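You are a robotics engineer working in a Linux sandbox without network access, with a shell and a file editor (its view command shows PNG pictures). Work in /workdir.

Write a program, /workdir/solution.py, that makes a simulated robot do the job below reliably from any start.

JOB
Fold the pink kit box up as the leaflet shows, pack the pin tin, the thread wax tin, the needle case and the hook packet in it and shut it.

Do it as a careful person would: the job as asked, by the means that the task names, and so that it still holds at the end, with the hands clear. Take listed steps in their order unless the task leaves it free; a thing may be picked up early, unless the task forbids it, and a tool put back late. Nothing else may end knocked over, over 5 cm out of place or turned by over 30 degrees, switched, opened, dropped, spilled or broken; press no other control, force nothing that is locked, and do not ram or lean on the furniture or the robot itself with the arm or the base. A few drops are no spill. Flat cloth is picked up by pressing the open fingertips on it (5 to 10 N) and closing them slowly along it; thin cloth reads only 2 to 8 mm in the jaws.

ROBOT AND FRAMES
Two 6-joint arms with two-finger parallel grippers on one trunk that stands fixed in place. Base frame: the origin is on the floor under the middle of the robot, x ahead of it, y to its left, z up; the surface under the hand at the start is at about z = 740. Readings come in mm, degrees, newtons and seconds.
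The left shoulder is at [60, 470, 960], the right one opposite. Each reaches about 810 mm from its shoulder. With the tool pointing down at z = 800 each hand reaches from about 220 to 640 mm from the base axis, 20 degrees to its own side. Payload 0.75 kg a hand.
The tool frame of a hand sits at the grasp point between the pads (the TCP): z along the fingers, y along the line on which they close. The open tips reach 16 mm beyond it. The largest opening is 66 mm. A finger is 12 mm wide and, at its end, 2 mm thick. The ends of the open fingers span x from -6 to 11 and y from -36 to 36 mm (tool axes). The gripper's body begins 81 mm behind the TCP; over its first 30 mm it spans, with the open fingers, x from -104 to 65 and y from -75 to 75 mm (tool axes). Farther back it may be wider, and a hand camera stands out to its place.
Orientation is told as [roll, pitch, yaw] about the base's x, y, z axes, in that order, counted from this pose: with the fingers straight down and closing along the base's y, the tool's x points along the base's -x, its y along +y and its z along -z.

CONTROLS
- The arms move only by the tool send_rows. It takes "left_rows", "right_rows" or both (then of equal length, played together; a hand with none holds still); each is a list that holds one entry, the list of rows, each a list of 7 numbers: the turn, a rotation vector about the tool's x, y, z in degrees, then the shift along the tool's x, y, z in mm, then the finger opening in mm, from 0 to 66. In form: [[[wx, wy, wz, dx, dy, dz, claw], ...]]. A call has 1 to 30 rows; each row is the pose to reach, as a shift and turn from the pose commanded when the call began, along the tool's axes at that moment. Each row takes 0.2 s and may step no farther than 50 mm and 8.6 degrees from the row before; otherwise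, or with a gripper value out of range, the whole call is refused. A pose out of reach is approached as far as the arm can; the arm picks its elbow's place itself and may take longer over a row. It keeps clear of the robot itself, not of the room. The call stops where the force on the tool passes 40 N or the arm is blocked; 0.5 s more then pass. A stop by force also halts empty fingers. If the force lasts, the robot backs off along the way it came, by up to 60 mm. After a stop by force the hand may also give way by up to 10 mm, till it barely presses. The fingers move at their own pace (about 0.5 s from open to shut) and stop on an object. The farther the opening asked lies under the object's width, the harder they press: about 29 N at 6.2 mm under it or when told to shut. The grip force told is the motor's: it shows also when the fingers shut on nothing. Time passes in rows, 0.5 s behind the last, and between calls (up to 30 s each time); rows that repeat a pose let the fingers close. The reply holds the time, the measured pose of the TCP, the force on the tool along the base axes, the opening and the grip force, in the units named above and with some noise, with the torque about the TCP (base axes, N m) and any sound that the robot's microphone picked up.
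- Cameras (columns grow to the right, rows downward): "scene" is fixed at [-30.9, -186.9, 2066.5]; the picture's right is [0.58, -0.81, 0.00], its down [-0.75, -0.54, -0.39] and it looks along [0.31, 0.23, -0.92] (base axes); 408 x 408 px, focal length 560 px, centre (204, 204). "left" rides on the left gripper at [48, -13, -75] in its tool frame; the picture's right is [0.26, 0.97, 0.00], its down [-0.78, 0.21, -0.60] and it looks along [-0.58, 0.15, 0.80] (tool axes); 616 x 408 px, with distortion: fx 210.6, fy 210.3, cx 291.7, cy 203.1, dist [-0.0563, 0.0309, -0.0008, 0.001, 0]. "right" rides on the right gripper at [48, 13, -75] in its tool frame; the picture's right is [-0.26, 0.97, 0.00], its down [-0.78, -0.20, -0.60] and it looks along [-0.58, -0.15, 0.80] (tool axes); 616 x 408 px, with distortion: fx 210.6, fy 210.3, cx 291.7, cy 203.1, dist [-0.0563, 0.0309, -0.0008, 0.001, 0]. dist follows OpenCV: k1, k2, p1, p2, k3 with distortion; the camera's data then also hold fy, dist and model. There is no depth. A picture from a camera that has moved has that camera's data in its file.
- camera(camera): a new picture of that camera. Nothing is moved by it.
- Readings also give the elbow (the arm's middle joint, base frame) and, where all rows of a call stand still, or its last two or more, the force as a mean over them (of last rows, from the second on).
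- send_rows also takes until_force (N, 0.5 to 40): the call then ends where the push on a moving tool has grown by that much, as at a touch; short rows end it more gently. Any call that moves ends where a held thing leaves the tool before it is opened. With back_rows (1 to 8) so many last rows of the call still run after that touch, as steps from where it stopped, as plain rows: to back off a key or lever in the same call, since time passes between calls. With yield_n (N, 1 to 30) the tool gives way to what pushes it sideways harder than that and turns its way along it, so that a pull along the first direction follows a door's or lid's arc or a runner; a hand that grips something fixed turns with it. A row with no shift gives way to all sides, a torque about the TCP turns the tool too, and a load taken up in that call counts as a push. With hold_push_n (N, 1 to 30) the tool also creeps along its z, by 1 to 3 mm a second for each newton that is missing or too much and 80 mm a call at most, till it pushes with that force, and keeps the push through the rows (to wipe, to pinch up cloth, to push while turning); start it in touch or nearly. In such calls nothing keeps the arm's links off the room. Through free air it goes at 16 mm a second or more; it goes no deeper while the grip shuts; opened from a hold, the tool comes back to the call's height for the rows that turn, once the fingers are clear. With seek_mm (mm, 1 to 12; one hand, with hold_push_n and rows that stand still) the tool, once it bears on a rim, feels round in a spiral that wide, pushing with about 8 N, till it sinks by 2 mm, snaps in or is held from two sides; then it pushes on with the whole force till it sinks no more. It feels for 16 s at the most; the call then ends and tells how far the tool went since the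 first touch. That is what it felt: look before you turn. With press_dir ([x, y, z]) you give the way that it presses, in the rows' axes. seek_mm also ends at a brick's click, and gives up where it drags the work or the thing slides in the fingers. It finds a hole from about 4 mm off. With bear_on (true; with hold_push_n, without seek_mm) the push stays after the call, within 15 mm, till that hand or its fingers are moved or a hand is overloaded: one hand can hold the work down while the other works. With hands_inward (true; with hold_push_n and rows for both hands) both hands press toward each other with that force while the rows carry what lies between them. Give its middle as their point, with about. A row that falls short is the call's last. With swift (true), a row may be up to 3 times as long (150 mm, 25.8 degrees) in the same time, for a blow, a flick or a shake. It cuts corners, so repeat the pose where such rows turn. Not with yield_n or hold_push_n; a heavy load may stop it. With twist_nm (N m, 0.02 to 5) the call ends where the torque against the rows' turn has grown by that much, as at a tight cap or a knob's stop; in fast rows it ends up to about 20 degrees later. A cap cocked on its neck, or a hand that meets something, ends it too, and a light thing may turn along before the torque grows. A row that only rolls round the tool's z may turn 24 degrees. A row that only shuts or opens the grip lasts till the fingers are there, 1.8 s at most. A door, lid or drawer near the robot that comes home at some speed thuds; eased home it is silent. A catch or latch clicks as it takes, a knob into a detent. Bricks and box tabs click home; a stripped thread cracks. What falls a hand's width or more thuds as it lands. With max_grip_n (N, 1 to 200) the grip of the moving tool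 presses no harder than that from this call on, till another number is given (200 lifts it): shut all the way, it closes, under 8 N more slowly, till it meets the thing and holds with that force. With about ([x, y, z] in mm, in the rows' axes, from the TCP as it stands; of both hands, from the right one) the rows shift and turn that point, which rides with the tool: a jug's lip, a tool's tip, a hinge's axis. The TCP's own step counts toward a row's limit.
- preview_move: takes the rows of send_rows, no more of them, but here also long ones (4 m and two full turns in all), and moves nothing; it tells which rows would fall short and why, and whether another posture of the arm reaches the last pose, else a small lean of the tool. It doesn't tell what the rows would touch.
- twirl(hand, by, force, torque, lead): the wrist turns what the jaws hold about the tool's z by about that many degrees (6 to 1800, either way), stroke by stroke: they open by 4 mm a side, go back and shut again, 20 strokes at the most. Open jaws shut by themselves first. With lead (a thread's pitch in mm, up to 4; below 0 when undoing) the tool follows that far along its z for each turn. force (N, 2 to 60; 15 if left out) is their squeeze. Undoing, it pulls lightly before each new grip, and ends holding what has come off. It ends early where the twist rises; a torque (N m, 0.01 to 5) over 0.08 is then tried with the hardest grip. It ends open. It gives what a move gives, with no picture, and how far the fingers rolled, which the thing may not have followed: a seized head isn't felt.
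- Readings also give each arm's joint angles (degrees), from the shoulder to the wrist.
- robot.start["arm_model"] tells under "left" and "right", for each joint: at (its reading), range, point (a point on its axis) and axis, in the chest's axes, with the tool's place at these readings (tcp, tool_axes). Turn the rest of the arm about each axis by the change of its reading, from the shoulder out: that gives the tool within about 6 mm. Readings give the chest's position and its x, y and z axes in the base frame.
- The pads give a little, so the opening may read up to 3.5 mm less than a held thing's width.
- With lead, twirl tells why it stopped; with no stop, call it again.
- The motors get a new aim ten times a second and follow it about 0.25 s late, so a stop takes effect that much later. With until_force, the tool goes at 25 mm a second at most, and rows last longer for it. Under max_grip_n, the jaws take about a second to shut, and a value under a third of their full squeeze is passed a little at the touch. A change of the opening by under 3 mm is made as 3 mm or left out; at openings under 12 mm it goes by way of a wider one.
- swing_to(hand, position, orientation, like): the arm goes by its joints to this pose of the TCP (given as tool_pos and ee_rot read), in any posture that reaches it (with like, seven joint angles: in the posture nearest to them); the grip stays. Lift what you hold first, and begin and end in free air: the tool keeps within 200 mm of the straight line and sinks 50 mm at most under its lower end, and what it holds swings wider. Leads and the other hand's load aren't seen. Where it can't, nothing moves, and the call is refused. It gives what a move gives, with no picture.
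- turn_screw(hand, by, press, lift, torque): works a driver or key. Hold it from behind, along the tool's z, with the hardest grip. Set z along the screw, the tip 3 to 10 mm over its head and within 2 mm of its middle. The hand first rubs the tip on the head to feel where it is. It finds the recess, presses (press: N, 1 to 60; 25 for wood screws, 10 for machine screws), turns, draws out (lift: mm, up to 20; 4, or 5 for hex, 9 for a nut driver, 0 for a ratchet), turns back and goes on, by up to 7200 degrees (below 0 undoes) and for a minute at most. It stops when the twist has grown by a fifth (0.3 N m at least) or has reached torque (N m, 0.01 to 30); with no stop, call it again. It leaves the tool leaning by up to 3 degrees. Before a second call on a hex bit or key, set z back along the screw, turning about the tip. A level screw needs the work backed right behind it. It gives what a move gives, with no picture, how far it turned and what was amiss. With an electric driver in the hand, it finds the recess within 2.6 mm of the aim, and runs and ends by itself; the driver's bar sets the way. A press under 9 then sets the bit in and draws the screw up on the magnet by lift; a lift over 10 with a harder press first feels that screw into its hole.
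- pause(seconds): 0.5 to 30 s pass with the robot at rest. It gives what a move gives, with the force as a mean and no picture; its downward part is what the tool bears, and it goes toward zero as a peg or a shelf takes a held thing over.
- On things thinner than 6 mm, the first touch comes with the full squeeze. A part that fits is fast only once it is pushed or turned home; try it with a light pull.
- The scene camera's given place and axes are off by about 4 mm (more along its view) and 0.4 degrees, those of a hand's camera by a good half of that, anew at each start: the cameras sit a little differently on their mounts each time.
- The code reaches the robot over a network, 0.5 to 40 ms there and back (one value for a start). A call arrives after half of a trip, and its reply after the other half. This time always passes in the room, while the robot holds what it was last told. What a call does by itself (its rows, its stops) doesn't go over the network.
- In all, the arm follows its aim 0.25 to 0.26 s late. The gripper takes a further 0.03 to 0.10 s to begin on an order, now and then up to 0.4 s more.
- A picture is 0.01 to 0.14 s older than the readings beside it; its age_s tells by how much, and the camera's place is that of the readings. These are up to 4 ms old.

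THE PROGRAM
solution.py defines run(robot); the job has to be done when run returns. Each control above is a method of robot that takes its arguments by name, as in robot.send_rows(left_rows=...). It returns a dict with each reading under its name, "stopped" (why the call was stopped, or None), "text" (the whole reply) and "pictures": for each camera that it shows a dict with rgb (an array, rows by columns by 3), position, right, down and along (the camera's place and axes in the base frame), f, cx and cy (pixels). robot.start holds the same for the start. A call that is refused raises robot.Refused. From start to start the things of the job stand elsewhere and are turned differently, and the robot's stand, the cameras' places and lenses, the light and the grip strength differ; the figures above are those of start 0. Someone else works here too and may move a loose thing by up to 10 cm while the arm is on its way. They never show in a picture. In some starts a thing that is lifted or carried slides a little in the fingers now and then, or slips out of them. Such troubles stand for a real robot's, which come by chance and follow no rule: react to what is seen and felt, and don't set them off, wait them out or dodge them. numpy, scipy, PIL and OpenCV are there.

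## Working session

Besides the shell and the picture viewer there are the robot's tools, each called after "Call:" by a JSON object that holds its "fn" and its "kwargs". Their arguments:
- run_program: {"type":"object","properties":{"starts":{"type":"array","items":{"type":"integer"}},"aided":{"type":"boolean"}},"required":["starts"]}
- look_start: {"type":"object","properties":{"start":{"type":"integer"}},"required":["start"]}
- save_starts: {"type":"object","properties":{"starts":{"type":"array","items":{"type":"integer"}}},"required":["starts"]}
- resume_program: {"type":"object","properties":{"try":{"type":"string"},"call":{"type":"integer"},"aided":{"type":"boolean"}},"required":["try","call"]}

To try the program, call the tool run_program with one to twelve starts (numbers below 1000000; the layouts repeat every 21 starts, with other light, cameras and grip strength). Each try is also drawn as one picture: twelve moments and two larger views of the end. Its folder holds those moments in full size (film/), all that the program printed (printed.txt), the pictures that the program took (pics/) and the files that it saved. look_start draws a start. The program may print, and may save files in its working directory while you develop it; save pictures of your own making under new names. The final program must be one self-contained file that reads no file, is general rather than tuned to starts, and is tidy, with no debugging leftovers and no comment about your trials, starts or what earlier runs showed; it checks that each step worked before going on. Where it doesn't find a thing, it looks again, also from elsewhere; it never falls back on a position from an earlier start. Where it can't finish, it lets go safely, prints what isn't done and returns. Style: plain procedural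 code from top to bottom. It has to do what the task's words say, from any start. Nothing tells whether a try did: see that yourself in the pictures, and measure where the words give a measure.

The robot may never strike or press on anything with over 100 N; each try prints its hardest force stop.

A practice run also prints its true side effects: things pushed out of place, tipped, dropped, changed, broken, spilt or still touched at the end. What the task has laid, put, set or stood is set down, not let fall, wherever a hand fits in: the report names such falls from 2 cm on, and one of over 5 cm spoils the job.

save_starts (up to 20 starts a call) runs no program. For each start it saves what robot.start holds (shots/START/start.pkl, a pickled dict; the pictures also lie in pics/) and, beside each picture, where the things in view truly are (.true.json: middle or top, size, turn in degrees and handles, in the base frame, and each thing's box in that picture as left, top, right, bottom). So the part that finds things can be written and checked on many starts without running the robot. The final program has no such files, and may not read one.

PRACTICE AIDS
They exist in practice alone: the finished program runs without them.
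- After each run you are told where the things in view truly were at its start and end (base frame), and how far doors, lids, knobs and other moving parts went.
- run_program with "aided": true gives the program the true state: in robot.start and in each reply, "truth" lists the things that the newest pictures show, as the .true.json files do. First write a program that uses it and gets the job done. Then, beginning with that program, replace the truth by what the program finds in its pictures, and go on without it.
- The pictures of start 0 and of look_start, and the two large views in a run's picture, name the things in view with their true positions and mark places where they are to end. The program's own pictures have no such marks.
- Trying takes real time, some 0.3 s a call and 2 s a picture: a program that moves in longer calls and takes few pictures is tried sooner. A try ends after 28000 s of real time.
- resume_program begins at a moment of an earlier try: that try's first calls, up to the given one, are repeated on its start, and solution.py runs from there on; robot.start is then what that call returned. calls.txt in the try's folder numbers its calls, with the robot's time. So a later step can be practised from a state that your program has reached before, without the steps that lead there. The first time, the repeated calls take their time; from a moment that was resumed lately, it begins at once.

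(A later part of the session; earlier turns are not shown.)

```bash
cd /workdir && cat src/e_steps.py
```

```text
# ---------------------------------------------------------------- the sides and the ears

def fan(way, turns):
    return [(abs(deg) / 5, (rot_z(deg) @ vec(*way, 0))[:2]) for deg in turns]


def side_grips(s):
    return [(cost + abs(y) / 20, ("side", s), (s * 124, y), way)
            for y in (0, -40, 40) for cost, way in fan((-s, 0), (0, -20, 20, -35, 35))]


def plan_side(name):
    s = name[1]
    return best(plan_lift(Edge(name, name, (s * 144.4, y), 136.6), FULL_BEND, presses((0, y), (-s * 40, y), (-s * 70, y)))
                for y in (0, -40, 40))


def fold_side(name, plan):
    get_ready(plan, vec(4 * name[1], 0, -18))
    lift_edge(plan, FULL_BEND, 6)
    tell(plan.hand, "bent")
    dwell(5)
    ease_off(plan, FULL_BEND)
    look(plan.hand)


def ear_shapes(name, start, end, n):
    return [creases({PANELS[name][0]: 88, name: bend}) for bend in np.linspace(start, end, n)]


def plan_ear(name):
    s, end = name[1], PANELS[name][2][1]
    grips = [(cost, (s * 124, end * 102), way) for cost, way in fan((-s, 0), (0, -15, 15, -30, 30))]
    far = [(0, 150), (0, 230), (0, 275)] if name[0] == "front ear" else [(0, 230), (0, 275), (0, -150), (0, -90)]
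    return plan_pinch(name, grips, ear_shapes(name, angle(name), FULL_BEND, 4), presses(*far))


def fold_ear(name, plan):
    """Pinch an ear and turn it far in, from where it springs back to about square."""
    hand, rest = plan.hand, KEPT_SHARE * FULL_BEND
    get_ready(plan)
    take_hold(hand, name, plan.choice)
    there, back = ear_shapes(name, angle(name), FULL_BEND, 19), ear_shapes(name, FULL_BEND, rest, 9)
    stroke(hand, *(pinching(shape, name, *plan.choice, 0) for shape in there), step=20, degrees=8.2)
    tell(hand, "twisted")
    dwell(4)
    expect(name, rest, 8)
    stroke(hand, *(pinching(shape, name, *plan.choice, 0) for shape in back + [creases()]), step=20, degrees=8.2)
    box_was_touched()
    let_go(hand)
    look(hand)


# ---------------------------------------------------------------- the front
# Either crease of the wall top may give first, so only their sum, the roll, is steered.

FRONT_EDGE = Edge("rim", "inner", (0, -170.9), 189.0)
INWARD = vec(0, 1, 0)
FIRST_ROLL, SET_ROLL = 68.0, 108.0


def rolled(front, roll):
    """Crease angles with the front wall so far up and its top rolled so far over."""
    share = np.interp(angle("rim") - angle("inner"), [-20, 20], [0.1, 0.9])
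    rim = np.interp(roll, [0, 100, 150, 180], [0, 100 * share, 5 + 100 * share, 90])
    return creases({"front": front, "rim": rim, "inner": roll - rim})


def roll_now():
    return angle("rim") + angle("inner")


def expect_front(front, roll, spread, rim_share):
    """The roll is known better than how the wall top's two creases share it."""
    expect("front", front, spread)
    pair = SLOT["creases"][[INDEX["rim"], INDEX["inner"]]]
    reset(pair, [roll * rim_share, roll * (1 - rim_share)], spread)
    state["cov"][np.ix_(pair, pair)] += 100 * np.array([[1, -1], [-1, 1]])
    box_was_touched()


def on_inner_wall(front, roll, y, clear=0):
    point, F = panel_point(rolled(front, roll), "inner", (0, y))
    return point - F[:, 2] * (CARD / 2 + clear)


def raising(front, roll, lean, finger):
    """A fingertip behind the half raised inner wall pushes the front wall up."""
    R = turn([lean, 0, 0]) @ tool_axes(-UP, -finger * INWARD)
    push = panel_point(rolled(front, roll), "inner", (0, 0))[1][:, 2] * np.interp(front, [15, 45], [3.5, 2.5])
    return Pose(on_inner_wall(front, roll, -155) - R @ fingertip(finger, LIFT_CLAW), R, LIFT_CLAW, push)


def plan_front_lift():
    stages = [(0, FIRST_ROLL), (35, FIRST_ROLL), (70, FIRST_ROLL)]
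    options = [(abs(lean - 25) / 4, (FRONT_EDGE, lean, finger),
                [carrying(FRONT_EDGE, 0, PRISE_LEAN, finger, 0)] + [raising(*stage, lean, finger) for stage in stages])
               for lean in (20, 25) for finger in (-1, 1)]
    return plan_stroke(options, [creases()] + [rolled(*stage) for stage in stages], ["front", "rim", "inner"],
                       presses((0, 0), (0, 20), (-50, 10), (50, 10), (0, 35)))


def lift_front(plan):
    get_ready(plan, vec(0, -4, -18))
    lift_edge(plan, FIRST_ROLL - 12, 6)
    stroke(plan.hand, *(raising(front, FIRST_ROLL, *plan.choice[1:]) for front in np.linspace(10, 72, 10)))
    tell(plan.hand, "up"); dwell(3); tell(plan.hand, "held")
    way = [slack(raising(*(k * vec(72, FIRST_ROLL)), *plan.choice[1:])) for k in np.linspace(1, KEPT_SHARE - 0.1, 5)]
    stroke(plan.hand, *way, withdrawn(way[-1], 40), step=20)
    expect_front(43, 27, 5, 0.25)
    tell(plan.hand, "free")
    look(plan.hand)


def top_bends(n):
    return [rolled(np.interp(k, [0, 0.3], [angle("front"), 35]), roll_now() + (SET_ROLL - roll_now()) * k)
            for k in np.linspace(0, 1, n)]


def plan_top_bend():
    grips = [(cost + abs(x) / 10, (x, -146), way) for x in (0, -35, 35) for cost, way in fan((0, 1), (0, -15, 15, -30, 30, -42, 42))]
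    return plan_pinch("inner", grips, top_bends(4))


def bend_top(plan):
    """Pinch the inner wall and turn it in, with the foot of the front wall pressed on the mat."""
    let_up()
    park(other(plan.hand))
    take_hold(plan.hand, "inner", plan.choice)
    poses = [pinching(shape, "inner", *plan.choice, 0) for shape in top_bends(12)]
    stroke(plan.hand, *(pose._replace(force=-UP * min(4, 2 * k)) for k, pose in enumerate(poses)), step=20, degrees=7)
    tell(plan.hand, "twisted"); dwell(4); peek(plan.hand); tell(plan.hand, "held")
    stroke(plan.hand, *(pinching(rolled(38, roll), "inner", *plan.choice, 0)
                        for roll in np.linspace(SET_ROLL, KEPT_SHARE * SET_ROLL, 7)[1:]), step=20, degrees=8.2)
    expect_front(37, 60, 4, 0.15)
    let_go(plan.hand)
    tell(plan.hand, "free")
    look(plan.hand)


def spanning(tip, other_tip, along, finger, force):
    """The pose with one fingertip at a point and the other at another, pointing as near as may be along a way."""
    across, claw = unit(tip - other_tip), np.linalg.norm(tip - other_tip)
    R = tool_axes(along - across * (across @ along), finger * across)
    return Pose(tip - R @ fingertip(finger, claw), R, claw, force)


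def rolling(s, finger, steps):
    """One fingertip rolls the inner wall down. The other first presses side s upright, so that its ear fits
    under the wall top, and then goes round the corner to close the roll against the front wall."""
    keys = np.array([
        # front, roll, the tip's gap, the other tip from it (bearing, distance, rise), lean, push down and on the side
        (angle("front"), roll_now(), 12, 17, 62, -15, 24, 0, 0),
        (angle("front"), roll_now(), 1, 17, 62, -15, 24, 0, 0),
        (62, 66, 1, 17, 61, -22, 14, 1, 0),
        (78, 86, 1, 17, 61, -23, 8, 2, 0),
        (82, 90, 1, 14, 47, -21, 6, 2, 1.5),
        (92, 100, 1, 10, 46, -14, 4, 3, 1.5),
        (92, 125, 1, 10, 46, -3, 0, 4, 1.5),
        (91, 150, 1, 10, 46, 0, -5, 5, 1.5),
        (90, 148, 1, -15, 62, -2, 0, 4, 0),
        (90, 148, 1, -50, 62, -10, 12, 4, 0),
        (90, 148, 0, -90, 32, -15, 25, 4, 0),
        (90, 152, 0, -90, 22, -10.3, 25, 4, 0)])
    keys[:7, :2] = np.maximum(keys[:7, :2], keys[0, :2])
    poses = []
    for k in np.arange(steps * (len(keys) - 1) + 1) / steps:
        front, roll, gap, bearing, reach, rise, lean, down, inward = (np.interp(k, range(len(keys)), key) for key in keys.T)
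        tip = on_inner_wall(front, roll, -152, gap) + vec(s * 52, 0, 0)
        poses.append(spanning(tip, tip + (rot_z(bearing) @ vec(reach, 0, rise)) * [s, 1, 1], turn([lean, 0, 0]) @ -UP,
                              finger, vec(-s * inward, 0, -down)))
    return poses, [rolled(*key[:2]) for key in keys]


def squeezing(s, finger, lean):
    """The double wall between the pads. Tipping them inward makes the inner pad draw the inner wall down."""
    R = turn([lean, 0, 0]) @ tool_axes(-UP, finger * INWARD)
    width = np.interp(lean, [-20, 0, 25], [19, 9.5, 19])
    return Pose(vec(s * 52, -73, 30) - R @ fingertip(-finger, width), R, 0, -UP * np.interp(lean, [15, 25], [8, 3]))


def plan_roll(s):
    name = "side", -s
    upright = creases({name: 90.5})
    holds = [(cost + abs(y - 15) / 20, ((-s * 122, y), way, flip), [pinching(upright, name, (-s * 122, y), way, flip, 24)])
             for y in (15, -10, 35) for cost, way in fan((s, 0), (0, -15, 15, -30, 30, -42, 42)) for flip in (-1, 1)]
    options = [(0, (s, finger), rolling(s, finger, 1)[0]) for finger in (-1, 1)]
    return plan_stroke(options, rolling(s, 1, 1)[1], NAMES, lambda hand: holds, [name])


RIDGE = vec(0, -69.5, 54)
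ROLLED = {"front": 90, "rim": 58, "inner": 122, **{(name, s): 90 for name in ("side", "front ear") for s in (-1, 1)}}


def ridge_presses(s):
    """Ways to set shut fingertips across the ridge of the double wall, toward its end at side s."""
    for x, across, along, flip in product((85, 70, 55, 40), (0, 10, 20, 30, 40, -10, -20), (0, 12, 24, 36), (-1, 1)):
        R = turn([-across, 0, 0]) @ turn([0, s * along, 0]) @ tool_axes(-UP, vec(flip, 0, 0))
        pose = Pose(RIDGE + vec(s * x, 0, 0) - R @ TIP, R, 0)
        yield abs(across) / 3 + along / 12, pose, [pose._replace(force=-28 * UP)]


def plan_beside(hand, options, busy, shapes):
    """The best option for one hand while the other has a pose."""
    rest, plans = hand_balls(other(hand), *busy[:3]), []
    for plan in rate(hand, options, [(card_tree([shape]), FREE) for shape in shapes], 500):
        room = min(plan.room, 0.7 * gap_between(plan.balls, rest))
        plans.append(plan._replace(worth=plan.worth - plan.room + room, room=room))
    return best(plans)


def plan_lock():
    s = -1 if lid_to_the_right() else 1
    plan = plan_roll(s)
    if plan is not None:
        press = plan_beside(other(plan.hand), ridge_presses(-s), from_box(squeezing(*plan.choice, 0)), [creases(ROLLED)])
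        return plan._replace(room=min(plan.room, room_of(press)))


def roll_top_over(plan):
    """Stand the front wall up and roll its top over the ears; the hand ends pinching the double wall."""
    (s, finger), hand, holder = plan.choice, plan.hand, other(plan.hand)
    side = "side", -s
    let_up()
    park(hand)
    take_hold(holder, side, plan.hold)
    stroke(holder, pinching(creases({side: 90.5}), side, *plan.hold, 0)._replace(force=-5 * UP))
    expect(side, 90.5, 2)
    box_was_touched()
    look(holder)
    travel(hand, from_box(raised(rolling(s, finger, 1)[0][0], 45)))
    look(hand)
    poses = rolling(s, finger, 3)[0]
    stroke(hand, raised(poses[0], 8), poses[0])
    for k in range(1, len(poses), 3):
        stroke(hand, *poses[k:k + 3], step=6)
        tell(hand, f"key {k // 3 + 1}", finger)
        if k // 3 in (2, 4, 7, 10): peek(hand)
    stroke(hand, squeezing(s, finger, 25))
    set_claw(hand, 0)
    tell(hand, "shut", finger)
    stroke(hand, *(squeezing(s, finger, lean) for lean in (18, 12, 6, 0)), degrees=3)
    tell(hand, "upright", finger)
    if not 6 < state["reply"][hand + "_gripper_width"] < 12:
        raise Mishap("the wall top did not close over the ears")
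    for name, value in ROLLED.items():
        expect(name, value, 1.5)
    let_go(holder)
    park(holder)


def seat_inner_wall(hand, s, finger):
    """While the other hand presses on the wall top, tip the pinch inward until the tabs click home."""
    presser, B = other(hand), box_pose()[1]
    plan = chosen(plan_beside(presser, ridge_presses(-s), hand_pose(hand), [creases()]))
    land_on_wall(presser, plan.choice, vec(0, -2, -16))
    upright = hand_pose(hand)._replace(claw=0, force=-6 * UP)
    pivot = upright.p + upright.R @ fingertip(finger, 9)
    for press in (21, 23, 25):
        for lean in (-6, -12, -18, -24):
            R, width = B @ turn([lean, 0, 0]) @ B.T @ upright.R, (rot_z(lean) @ vec(9, 28, 0))[0]
            move(hand, upright._replace(p=pivot + UP * lean / 8 - R @ fingertip(finger, width), R=R), degrees=2)
            tell(hand, f"lean {lean}", finger)
        move(presser, hand_pose(presser)._replace(claw=0, force=B @ vec(0, -3, -press)))
        tell(presser, "pressed")
        set_claw(hand, state["reply"][hand + "_gripper_width"] - 1.5)
        move(hand, upright._replace(claw=7.5), degrees=2)
        tell(hand, "upright", finger)
        if state["clicks"]:
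            break
        set_claw(hand, 0)
    move(hand, slack(aimed_pose(hand)))
    let_go(hand)
    state["hold", presser] = plan.choice
    let_up()


def lock_front(plan):
    goal, state["clicks"] = box_place(), 0
    roll_top_over(plan)
    slide_pinched(plan.hand, to_box(hand_pose(plan.hand))._replace(claw=0, force=-UP), goal)
    seat_inner_wall(plan.hand, *plan.choice)
    expect_front(90, 180, 3, 0.47)
    look(plan.hand)
    park()
    look("scene")


# ---------------------------------------------------------------- the back wall, the wings and the flap

TIPPED, TILTED = 100.0, 40.0
LID_FOLDS = {"flap": 120.0, ("wing", -1): 162.0, ("wing", 1): 162.0}


def wall_grips():
    """Grips (cost, wall, spot, way) on the tray's three standing walls."""
    turns = (0, -15, 15, -30, 30, -45, 45, -55, 55)
    return ([(cost / 2, ("side", s), (s * 112, y), way) for s in (-1, 1) for y in (-25, 0, 25) for cost, way in fan((-s, 0), turns)]
            + [(4 + cost / 2, "front", (x, -88), way) for x in (-45, 0, 45) for cost, way in fan((0, 1), turns)])


def tip_tray(plan, start, end, push=0):
    name, grip = plan.choice
    poses = [pinching(creases({"back": bend}), name, *grip, 0) for bend in np.linspace(start, end, 2 + int(abs(end - start) / 7.5))]
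    stroke(plan.hand, *(pose._replace(force=-UP * min(push, 2 * k)) for k, pose in enumerate(poses)), step=30, degrees=8.2)


def tray_tilt():
    return angle("back") * (state["base"] == "back")


def plan_tipping(end, holds=None):
    """A grip on one of the tray's walls by which to tip it about the back crease to an end angle."""
    shapes, options = [creases({"back": bend}) for bend in np.linspace(tray_tilt(), end, 4)], {}
    base, state["base"] = state["base"], "back"
    for (cost, name, spot, way), flip in product(wall_grips(), (-1, 1)):
        options.setdefault(name, []).append(
            (cost, (name, (spot, way, flip)), [pinching(shape, name, spot, way, flip, 20) for shape in shapes]))
    plan = best(plan_stroke(options[name], shapes, wall_parts(name), holds) for name in options)
    state["base"] = base
    return plan


def plan_back():
    return plan_tipping(TIPPED, presses((0, 235), (-55, 235), (55, 235), (0, 275), (-55, 275), (55, 275)))


def take_tray(plan):
    let_up()
    park(other(plan.hand))
    take_hold(plan.hand, *plan.choice)
    box_was_touched()


def raise_back(plan):
    """Hold the lid down and tip the tray over onto it; the lid's weight then keeps the tray tilted."""
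    take_tray(plan)
    start, state["base"] = tray_tilt(), "back"
    tip_tray(plan, start, angle("back"))
    hold_down(other(plan.hand), plan.hold)
    tip_tray(plan, angle("back"), TIPPED, 4)
    tell(plan.hand, "tipped")
    dwell(4)
    expect("back", TILTED, 8)
    tip_tray(plan, TIPPED, TILTED)
    box_was_touched()
    let_go(plan.hand)
    let_up()
    park()
    look("scene")


def lower_tray(plan):
    """Set the tray down on its floor, which lifts the lid."""
    take_tray(plan)
    tip_tray(plan, angle("back"), 0)
    state["base"] = "floor"
    expect("back", angle("back"), 6)
    box_was_touched()
    let_go(plan.hand)
    park()
    look("scene")


def plan_lid_fold(name):
    if name == "flap":
        edges = [(Edge(name, name, (x, 292.2), 176), [(x, 170), (x, 140)]) for x in (0, -40, 40)]
    else:
        edges = [(Edge(name, name, (name[1] * 132.2, y), 122), [(0, y), (-name[1] * 40, y), (-name[1] * 65, y)]) for y in (195, 180, 215)]
    return best(plan_lift(edge, LID_FOLDS[name], presses(*spots)) for edge, spots in edges)


def fold_on_lid(name, plan):
    """Fold a wing or the flap far over the lid. A wing springs back to beyond square, the flap to short of it."""
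    get_ready(plan, vec(*(4 * np.array(PANELS[name][2])), -18))
    lift_edge(plan, LID_FOLDS[name], 7 if name == "flap" else 6)
    tell(plan.hand, "bent"); dwell(5); peek(plan.hand); tell(plan.hand, "held")
    ease_off(plan, LID_FOLDS[name])
    look(plan.hand)
```

```bash
cd /workdir && cat src/f_pack.py src/g_close.py src/h_run.py
```

```text
# ---------------------------------------------------------------- packing
# Each notion's spot in the box leaves room for the fingers, the wings and the flap.

SPOTS = {"pin tin": (-31, -24, 90), "thread wax tin": (33, -27, 90), "needle case": (-37, 27, 0), "hook packet": (47, 25, 0)}
GENTLE_GRIP, GRIP_HEIGHT, OVER_WALLS = 12.0, 5.0, 66.0


def gripping(foot, spin, lean, claw):
    """The hand around a thing that stands at a point, closing across a heading and leaning along it."""
    R = leaning(spin, lean, spin)
    return tip_at(foot + UP * GRIP_HEIGHT + 6 * R[:, 2] * [1, 1, 0], R, 0, claw)


def picking(name, turned, lean):
    foot, yaw = state["things"][name]
    return gripping(foot, yaw + turned, lean, min(66, THINGS[name].width + 24))


def setting(name, turned, lean):
    x, y, yaw = SPOTS[name]
    return gripping(vec(x, y, CARD), yaw + turned, lean, THINGS[name].width)


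def plan_packing(name):
    turns = range(0, 360, 180 if THINGS[name].length > THINGS[name].width else 30)
    options = [(abs(lean) / 3, (turned, flip, lean), [to_box(picking(name, turned, lean)), setting(name, flip, lean)])
               for turned, flip, lean in product(turns, (0, 180), (0, -15, 15, -30, 30))]
    around = card_tree([creases()], [name, BOARD])
    return best(plan for hand in HANDS for plan in rate(hand, options, [(around, around), (around, FREE)], 1))


def holds_thing(hand, name):
    return abs(state["reply"][hand + "_gripper_width"] + 1 - THINGS[name].width) < 6


def pick_up(name):
    """Go over a notion until it is seen to be right under the hand, and lift it."""
    for _ in range(4):
        plan, foot = chosen(plan_packing(name)), state["things"][name][0]
        hand, (turned, _, lean), spin = plan.hand, plan.choice, state["things"][name][1] + plan.choice[0]
        park(other(hand))
        travel(hand, raised(picking(name, turned, lean), 60))
        if not find_things(look(hand), name):
            del state["things"][name]
            raise Mishap(f"the {name} is not where it was expected")
        if np.linalg.norm(state["things"][name][0] - foot) < 20:
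            break
    turned += 180 * round((spin - turned - state["things"][name][1]) / 180)
    pose = picking(name, turned, lean)
    glide(hand, raised(pose, 40), raised(pose, 24))
    tell(hand, "above")
    move(hand, pose, step=8)
    tell(hand, "down"); peek(hand)
    set_claw(hand, 0, GENTLE_GRIP)
    tell(hand, "shut")
    if holds_thing(hand, name):
        del state["things"][name]
        state["fallen"].add(name)
        move(hand, raised(aimed_pose(hand), OVER_WALLS))
    if not holds_thing(hand, name):
        raise Mishap(f"the {name} is not in the fingers")
    return plan, pose._replace(claw=0)


def seen_in_hand(view, hand, name, lean):
    """By how much a held thing sits off the fingertips, along them."""
    p, R = hand_pose(hand)[:2]
    spin = np.degrees(np.arctan2(-R[0, 1], R[1, 1]))
    usual = p - gripping(np.zeros(3), spin, lean, 0).p
    score, foot, yaw = match_thing(view, name, usual, (30, 30), spin + np.arange(-6, 7, 3), 1)
    say("in hand", score, (foot - usual) @ rot_z(spin), wrap(yaw - spin))
    return (foot - usual) @ rot_z(spin)[:, 0] * (score > 1)


def set_down(hand, pose, name):
    glide(hand, raised(pose, 50), raised(pose, 26))
    move(hand, raised(pose, 4), pose._replace(force=-3 * UP), step=6)
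    tell(hand, "down")
    move(hand, pose)
    if holds_thing(hand, name):
        state["fallen"].discard(name)
    set_claw(hand, min(66, THINGS[name].width + 8))
    move(hand, raised(aimed_pose(hand), 80))


def pack(name):
    plan, origin = pick_up(name)
    hand, (_, flip, lean) = plan.hand, plan.choice
    pose = setting(name, flip, lean)._replace(claw=0)
    try:
        travel(hand, from_box(raised(pose, OVER_WALLS + 8)))
        view = look(hand)
    except Mishap:
        if holds_thing(hand, name):
            travel(hand, raised(origin, OVER_WALLS))
            set_down(hand, origin, name)
        raise
    if not holds_thing(hand, name):
        raise Mishap(f"the {name} has slipped out")
    shift = rot_z(SPOTS[name][2] + flip)[:, 0] * seen_in_hand(view, hand, name, lean)
    set_down(hand, from_box(pose._replace(p=pose.p - shift)), name)
    box_was_touched()
    find_things(look(hand), name)


def is_packed(name):
    """Whether a notion lies in the box, out of the way of the wings and the flap; from then on it goes with the box."""
    if name in state["things"] and name not in state["fallen"]:
        (foot, yaw), (b, B) = state["things"][name], box_pose()
        corners = (footprint(name, yaw) + (foot - b)[:2]) @ B[:2, :2]
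        say("packed?", name, corners.min(0), corners.max(0))
        if (abs(corners - [0, 3]) < [87, 62]).all():
            del state["things"][name]
            state["packed"].add(name)
    return name in state["packed"]


# ---------------------------------------------------------------- shutting the lid

LID_HINGE, TUCKING, AJAR = 119.7, 148.0, 172.0
LEVER = 48.0, 15.0


def lid_swing():
    return angle("back") + angle("lid")


def lid_shape(total):
    """Crease angles as the lid swings over: the back wall goes first, then the lid's own crease."""
    back = max(angle("back"), min(total - angle("lid"), np.interp(total - angle("lid"), [55, 100], [55, 90])))
    return creases({"back": back, "lid": total - back})


def swinging(s, skew, spin, total, gap=0, out=0):
    """Shut fingers come in from side s and lie behind the lid."""
    point, F = panel_point(lid_shape(total), "lid", (s * (66 + out), LID_HINGE + 100))
    R = rot_z(skew) @ turn([0, s * np.interp(total, [60, 160], [75, 40]), 0]) @ leaning(spin, 0, 0)
    edges = (finger_edges(0, 0) - TIP) @ R.T @ F
    sunk = edges[s * edges[:, 0] < 26, 2].max() + CARD / 2 + gap
    return Pose(point - F[:, 2] * sunk - R @ TIP, R, 0, F[:, 2] * 2 * (gap == 0))


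def planted(x, flip, lean):
    """Both fingertips stand on the double wall, the hand leaning out to the front."""
    R = turn([lean, 0, 0]) @ tool_axes(-UP, vec(flip, 0, 0))
    corner = min((vec(side, 0, 16) for side in (-2, 7.5)), key=lambda point: R[2] @ point)
    return Pose(vec(x, -67 + state["inset"], 51) - R @ corner, R, 34)


def plan_swing():
    totals = np.maximum(lid_swing(), (0, 0, 70, 100, 130, 180))
    options = [(abs(skew) / 10, (s, skew, spin), [swinging(s, skew, spin, total, 8, 50 * (k == 0)) for k, total in enumerate(totals)])
               for s, skew, spin in product((-1, 1), range(-30, 31, 15), range(0, 360, 90))]
    stands = [(abs(x) / 8, (x, flip), [planted(x, flip, lean)._replace(force=-12 * UP) for lean in LEVER])
              for x in range(-30, 31, 15) for flip in (-1, 1)]
    plans = []
    for hand in HANDS:
        works = rate(hand, options, [(card_tree([lid_shape(total)]), FREE) for total in totals], 8)
        for work, stand in product(works, rate(other(hand), stands, [(card_tree([lid_shape(TUCKING)]), FREE)] * 2, 10)):
            room = min(work.room, stand.room, 0.7 * gap_between(work.balls, stand.balls))
            plans.append(work._replace(worth=room - work.room + work.worth - stand.room + stand.worth, room=room, hold=stand.choice))
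    return best(plans)


def expect_lid(back, lid, flap):
    for name, value, spread in (("back", back, 4), ("lid", lid, 8), ("flap", flap, 8)):
        expect(name, value, spread)
    box_was_touched()


def shut_lid(plan):
    """One hand swings the lid over. The other holds the box down, and its sloping fingers steer the flap in."""
    hand, holder, start = plan.hand, other(plan.hand), lid_swing()

    def sweep(first, last, **changes):
        stroke(hand, *(swinging(*plan.choice, total)._replace(**changes)
                       for total in np.linspace(first, last, 2 + int((last - first) / 5))), step=8)
        tell(hand, f"to {last}")
        return hand_pose(hand).p[2] < aimed_pose(hand).p[2] + 6

    park(hand)
    land_on_wall(holder, planted(*plan.hold, LEVER[0]), -12 * UP)
    travel(hand, from_box(swinging(*plan.choice, start, 8, 50)))
    stroke(hand, swinging(*plan.choice, start, 8))
    sweep(start, max(start, TUCKING)); peek(holder)
    stroke(holder, planted(*plan.hold, LEVER[1])._replace(force=-12 * UP), degrees=3); peek(holder)
    tucked = sweep(TUCKING, AJAR, force=-4 * UP); peek(holder)
    away = planted(*plan.hold, 35)
    stroke(holder, away._replace(force=-3 * UP), withdrawn(away, 50))
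    if tucked and sweep(AJAR, 180, force=-5 * UP):
        dwell(5)
        stroke(hand, swinging(*plan.choice, 180, 25), step=4)
        expect_lid(88, 92, 87)
    else:
        stroke(hand, *(swinging(*plan.choice, total, 8) for total in (160, 150, 140)), swinging(*plan.choice, 140, 8, 50))
        expect_lid(82, 60, 70)
        state["inset"] += 2.5
    park()
    look("scene")


# ---------------------------------------------------------------- finding things again

def views_around():
    """Views of the table: from the scene camera, then from the hands at one place after another."""
    park()
    for camera in ("scene", *HANDS):
        yield take_view(camera)
    for x, y in ((330, 230), (340, 70), (450, 330), (450, 150)):
        for hand in HANDS:
            travel(hand, Pose(vec(x, y * SIDE[hand], 930), leaning(0, 0, 0), 66))
            yield take_view(hand)
            park(hand)


def seek(*names):
    missing = list(names)
    for view in views_around():
        missing = [name for name in missing if not find_things(view, name)]
        if not missing:
            return
    raise Trouble(f"the {missing[0]} is nowhere to be seen")


def seek_box(yaws):
    if not any(find_box(view, yaws) for view in views_around()):
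        raise Trouble("the box is nowhere to be seen")
    box_was_touched()


def get_bearings(start):
    """Find the box and the notions, and learn the arms' errors by looking at the blank from several postures."""
    known = {hand: fit_fingers(hand, start["pictures"][hand], state["claw", hand]) for hand in HANDS}
    for hand in HANDS:
        swing(hand, parked(hand))
    seek_box(range(0, 360, 6))
    for hand in HANDS:
        for x, y, z, spin, lean, toward in VIEWPOINTS:
            s, away = SIDE[hand], (box_pose()[0] + 60 * box_pose()[1][:, 1] - shoulder(hand)) * [1, 1, 0]
            over = shoulder(hand) * [1, 1, 0] + unit(away) * min(np.linalg.norm(away), 505)
            try:
                travel(hand, Pose(over + vec(x, s * y, TABLE + z), leaning(s * spin, lean, s * toward), 66))
                view = look(hand)
                known[hand] = known[hand] or fit_fingers(hand, view["picture"], 66)
            except Mishap as mishap:
                say("MISHAP", mishap)
                seek_box(range(0, 360, 6))
        park(hand)
    say("fingers", known)
    seek(*THINGS)


VIEWPOINTS = ((0, 0, 160, 0, 10, 180), (0, -40, 110, -70, 30, -90), (40, 0, 100, -120, 12, 180),
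              (-20, -40, 110, 30, 35, -40), (0, 20, 80, -60, 0, 0))


def free_hands():
    """Let go of whatever is pressed or pinched, and take both hands out of the way."""
    let_up()
    for hand in HANDS:
        here = hand_pose(hand)
        if here.p[2] < TABLE + 110:
            move(hand, here._replace(claw=state["claw", hand]))
            set_claw(hand, min(66, here.claw + 20))
            move(hand, withdrawn(aimed_pose(hand), 45), step=15)
    park()


def recover(worked):
    """After a mishap, find out anew where the box and the notions are, and how the creases that were worked stand."""
    free_hands()
    for name in worked:
        expect(name, angle(name), 15)
    seek_box(box_place()[2] + np.arange(-40, 41, 4))
    missing = [name for name in NOTIONS if name not in {*state["things"], *state["packed"]}]
    if missing:
        seek(*missing)


# ---------------------------------------------------------------- the job
# Each step has a usual place (x, y, yaw) of the box where both hands have room for it:
# one for a blank that lay with its lid to the left, and one for the right.

PLACES = {
    "near side": ((425, -125, 10), (432, -65, 172)),
    "far side": ((352, -155, -16), (380, -115, 170)),
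    "ears": ((365, -200, 3), (352, -15, 186)),
    "front": ((386, -122, -20), (387, -12, 168)),
    "lock": ((386, -122, -20), (385, 48, 202)),
    "back": ((350, -100, -35), (368, 50, 200)),
    "flap": ((350, -100, -35), (368, 50, 200)),
    "wings": ((300, -20, -90), (300, -20, -90)),
    "lid": ((370, 35, -120), (370, 35, -120))}
Step = namedtuple("Step", "what place plan action done worked after", defaults=[(), ()])
ATTEMPTS = 5


def move_box(goal):
    """Bring the box as far toward a goal as there is room; by a wall if one stands already."""
    grips = wall_grips() if state["clicks"] else [grip for s in (-1, 1) if angle(("side", s)) > 60 for grip in side_grips(s)]
    way = way_to(goal)
    let_up()
    for share in (1, 0.5, 0.3):
        near = way[round(share * (len(way) - 1))]
        plan = plan_slide(grips, near) if grips else plan_drag(near)
        if room_of(plan) > 3:
            break
    (slide_box if grips else drag_blank)(chosen(plan), near)


def roomy_place(step):
    """A step's usual place, or else one near it where the hands have more room; that room comes first."""
    here = box_place()

    def rated(goal):
        state["mean"][PLACE] = goal = clear_of_things(goal)
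        room = min(room_of(step.plan()), 3 * room_for_card(goal))
        state["mean"][PLACE] = here
        return room, goal

    found = rated(step.place or here)
    for reach in (1, 2, 1, 3):
        if found[0] < 8:
            shifts = reach * np.vstack([np.eye(3), -np.eye(3)]) * [15, 18, 7]
            found = max([found] + [rated(found[1] + shift) for shift in shifts], key=lambda entry: entry[0])
            say("search", found)
    return found


def make_room(step):
    """Move the box to where the hands have room for a step, and plan that."""
    room, goal = roomy_place(step)
    for _ in range(5):
        plan = step.plan() if box_is_at(goal) else None
        if room_of(plan) > min(5, room - 3):
            return chosen(plan)
        move_box(goal)
    return chosen(step.plan())


def job_steps(right):
    near, label = 1 if right else -1, {-1: "left", 1: "right"}
    front, places = ["front", "rim", "inner"], {name: pair[right] for name, pair in PLACES.items()}

    def fold(what, place, name, plan, action, least, *after):
        return Step(what, places[place], lambda: plan(name), lambda found: action(name, found), lambda: angle(name) > least,
                    [name], after)

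    def stow(name):
        return Step(f"pack the {name}", places["lid"], lambda: plan_packing(name), lambda _: pack(name),
                    lambda: is_packed(name))

    top = Step("bend the wall top over", places["front"], plan_top_bend, bend_top,
               lambda: roll_now() > 45 and angle("front") + roll_now() > 84, front)
    back = Step("fold the back wall up", places["back"], plan_back, raise_back, lambda: tray_tilt() > 27, ["back"])
    return [
        fold(f"fold the {label[near]} side up", "near side", ("side", near), plan_side, fold_side, 70),
        fold(f"fold the {label[-near]} side up", "far side", ("side", -near), plan_side, fold_side, 70),
        *(fold(f"fold the {label[s]} {ear} in", "ears", (ear, s), plan_ear, fold_ear, 72)
          for ear, s in (("front ear", -near), ("front ear", near), ("back ear", near), ("back ear", -near))),
        Step("raise the front wall", places["front"], plan_front_lift, lift_front, lambda: angle("front") > 25, front),
        top,
        Step("click the inner wall down", places["lock"], plan_lock, lock_front,
             lambda: state["clicks"] and roll_now() > 160, front + [("side", -1), ("side", 1)], [top]),
        back,
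        fold("fold the lid's flap in", "flap", "flap", plan_lid_fold, fold_on_lid, 62, back),
        *(fold(f"fold the lid's {label[s]} wing in", "wings", ("wing", s), plan_lid_fold, fold_on_lid, 88, back) for s in (-1, 1)),
        Step("set the tray down", None, lambda: plan_tipping(0), lower_tray, lambda: state["base"] == "floor", ["back"]),
        *map(stow, NOTIONS),
        Step("shut the lid", places["lid"], plan_swing, shut_lid, lambda: lid_swing() > 172, ["back", "lid", "flap"])]


def carry_out(step):
    """Try a step until it is seen to be done; a step that it builds on is mended first."""
    reason = "it does not hold"
    for attempt in range(ATTEMPTS):
        say("=====", step.what, attempt); checkpoint(step.what, attempt)
        try:
            if attempt:
                recover(step.worked)
            if not step.done():
                for earlier in step.after:
                    if not earlier.done():
                        carry_out(earlier)
                step.action(make_room(step))
            if step.done():
                return
        except Mishap as mishap:
            reason = mishap
            say("MISHAP", mishap); peek("scene")
    raise Trouble(reason)


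def run(robot):
    begin(robot)
    left_to_do = ["the whole job"]
    try:
        get_bearings(robot.start)
        steps = job_steps(lid_to_the_right())
        for k, step in enumerate(steps):
            left_to_do = [later.what for later in steps[k:]]
            carry_out(step)
        print("The box is folded, packed and shut.")
    except (Trouble, Mishap, robot.Refused) as trouble:
        print(f"Stopped: {trouble}. Not done: {'; '.join(left_to_do)}.")
    try:
        free_hands()
    except (Mishap, robot.Refused) as trouble:
        print(f"The hands could not be cleared: {trouble}.")
```

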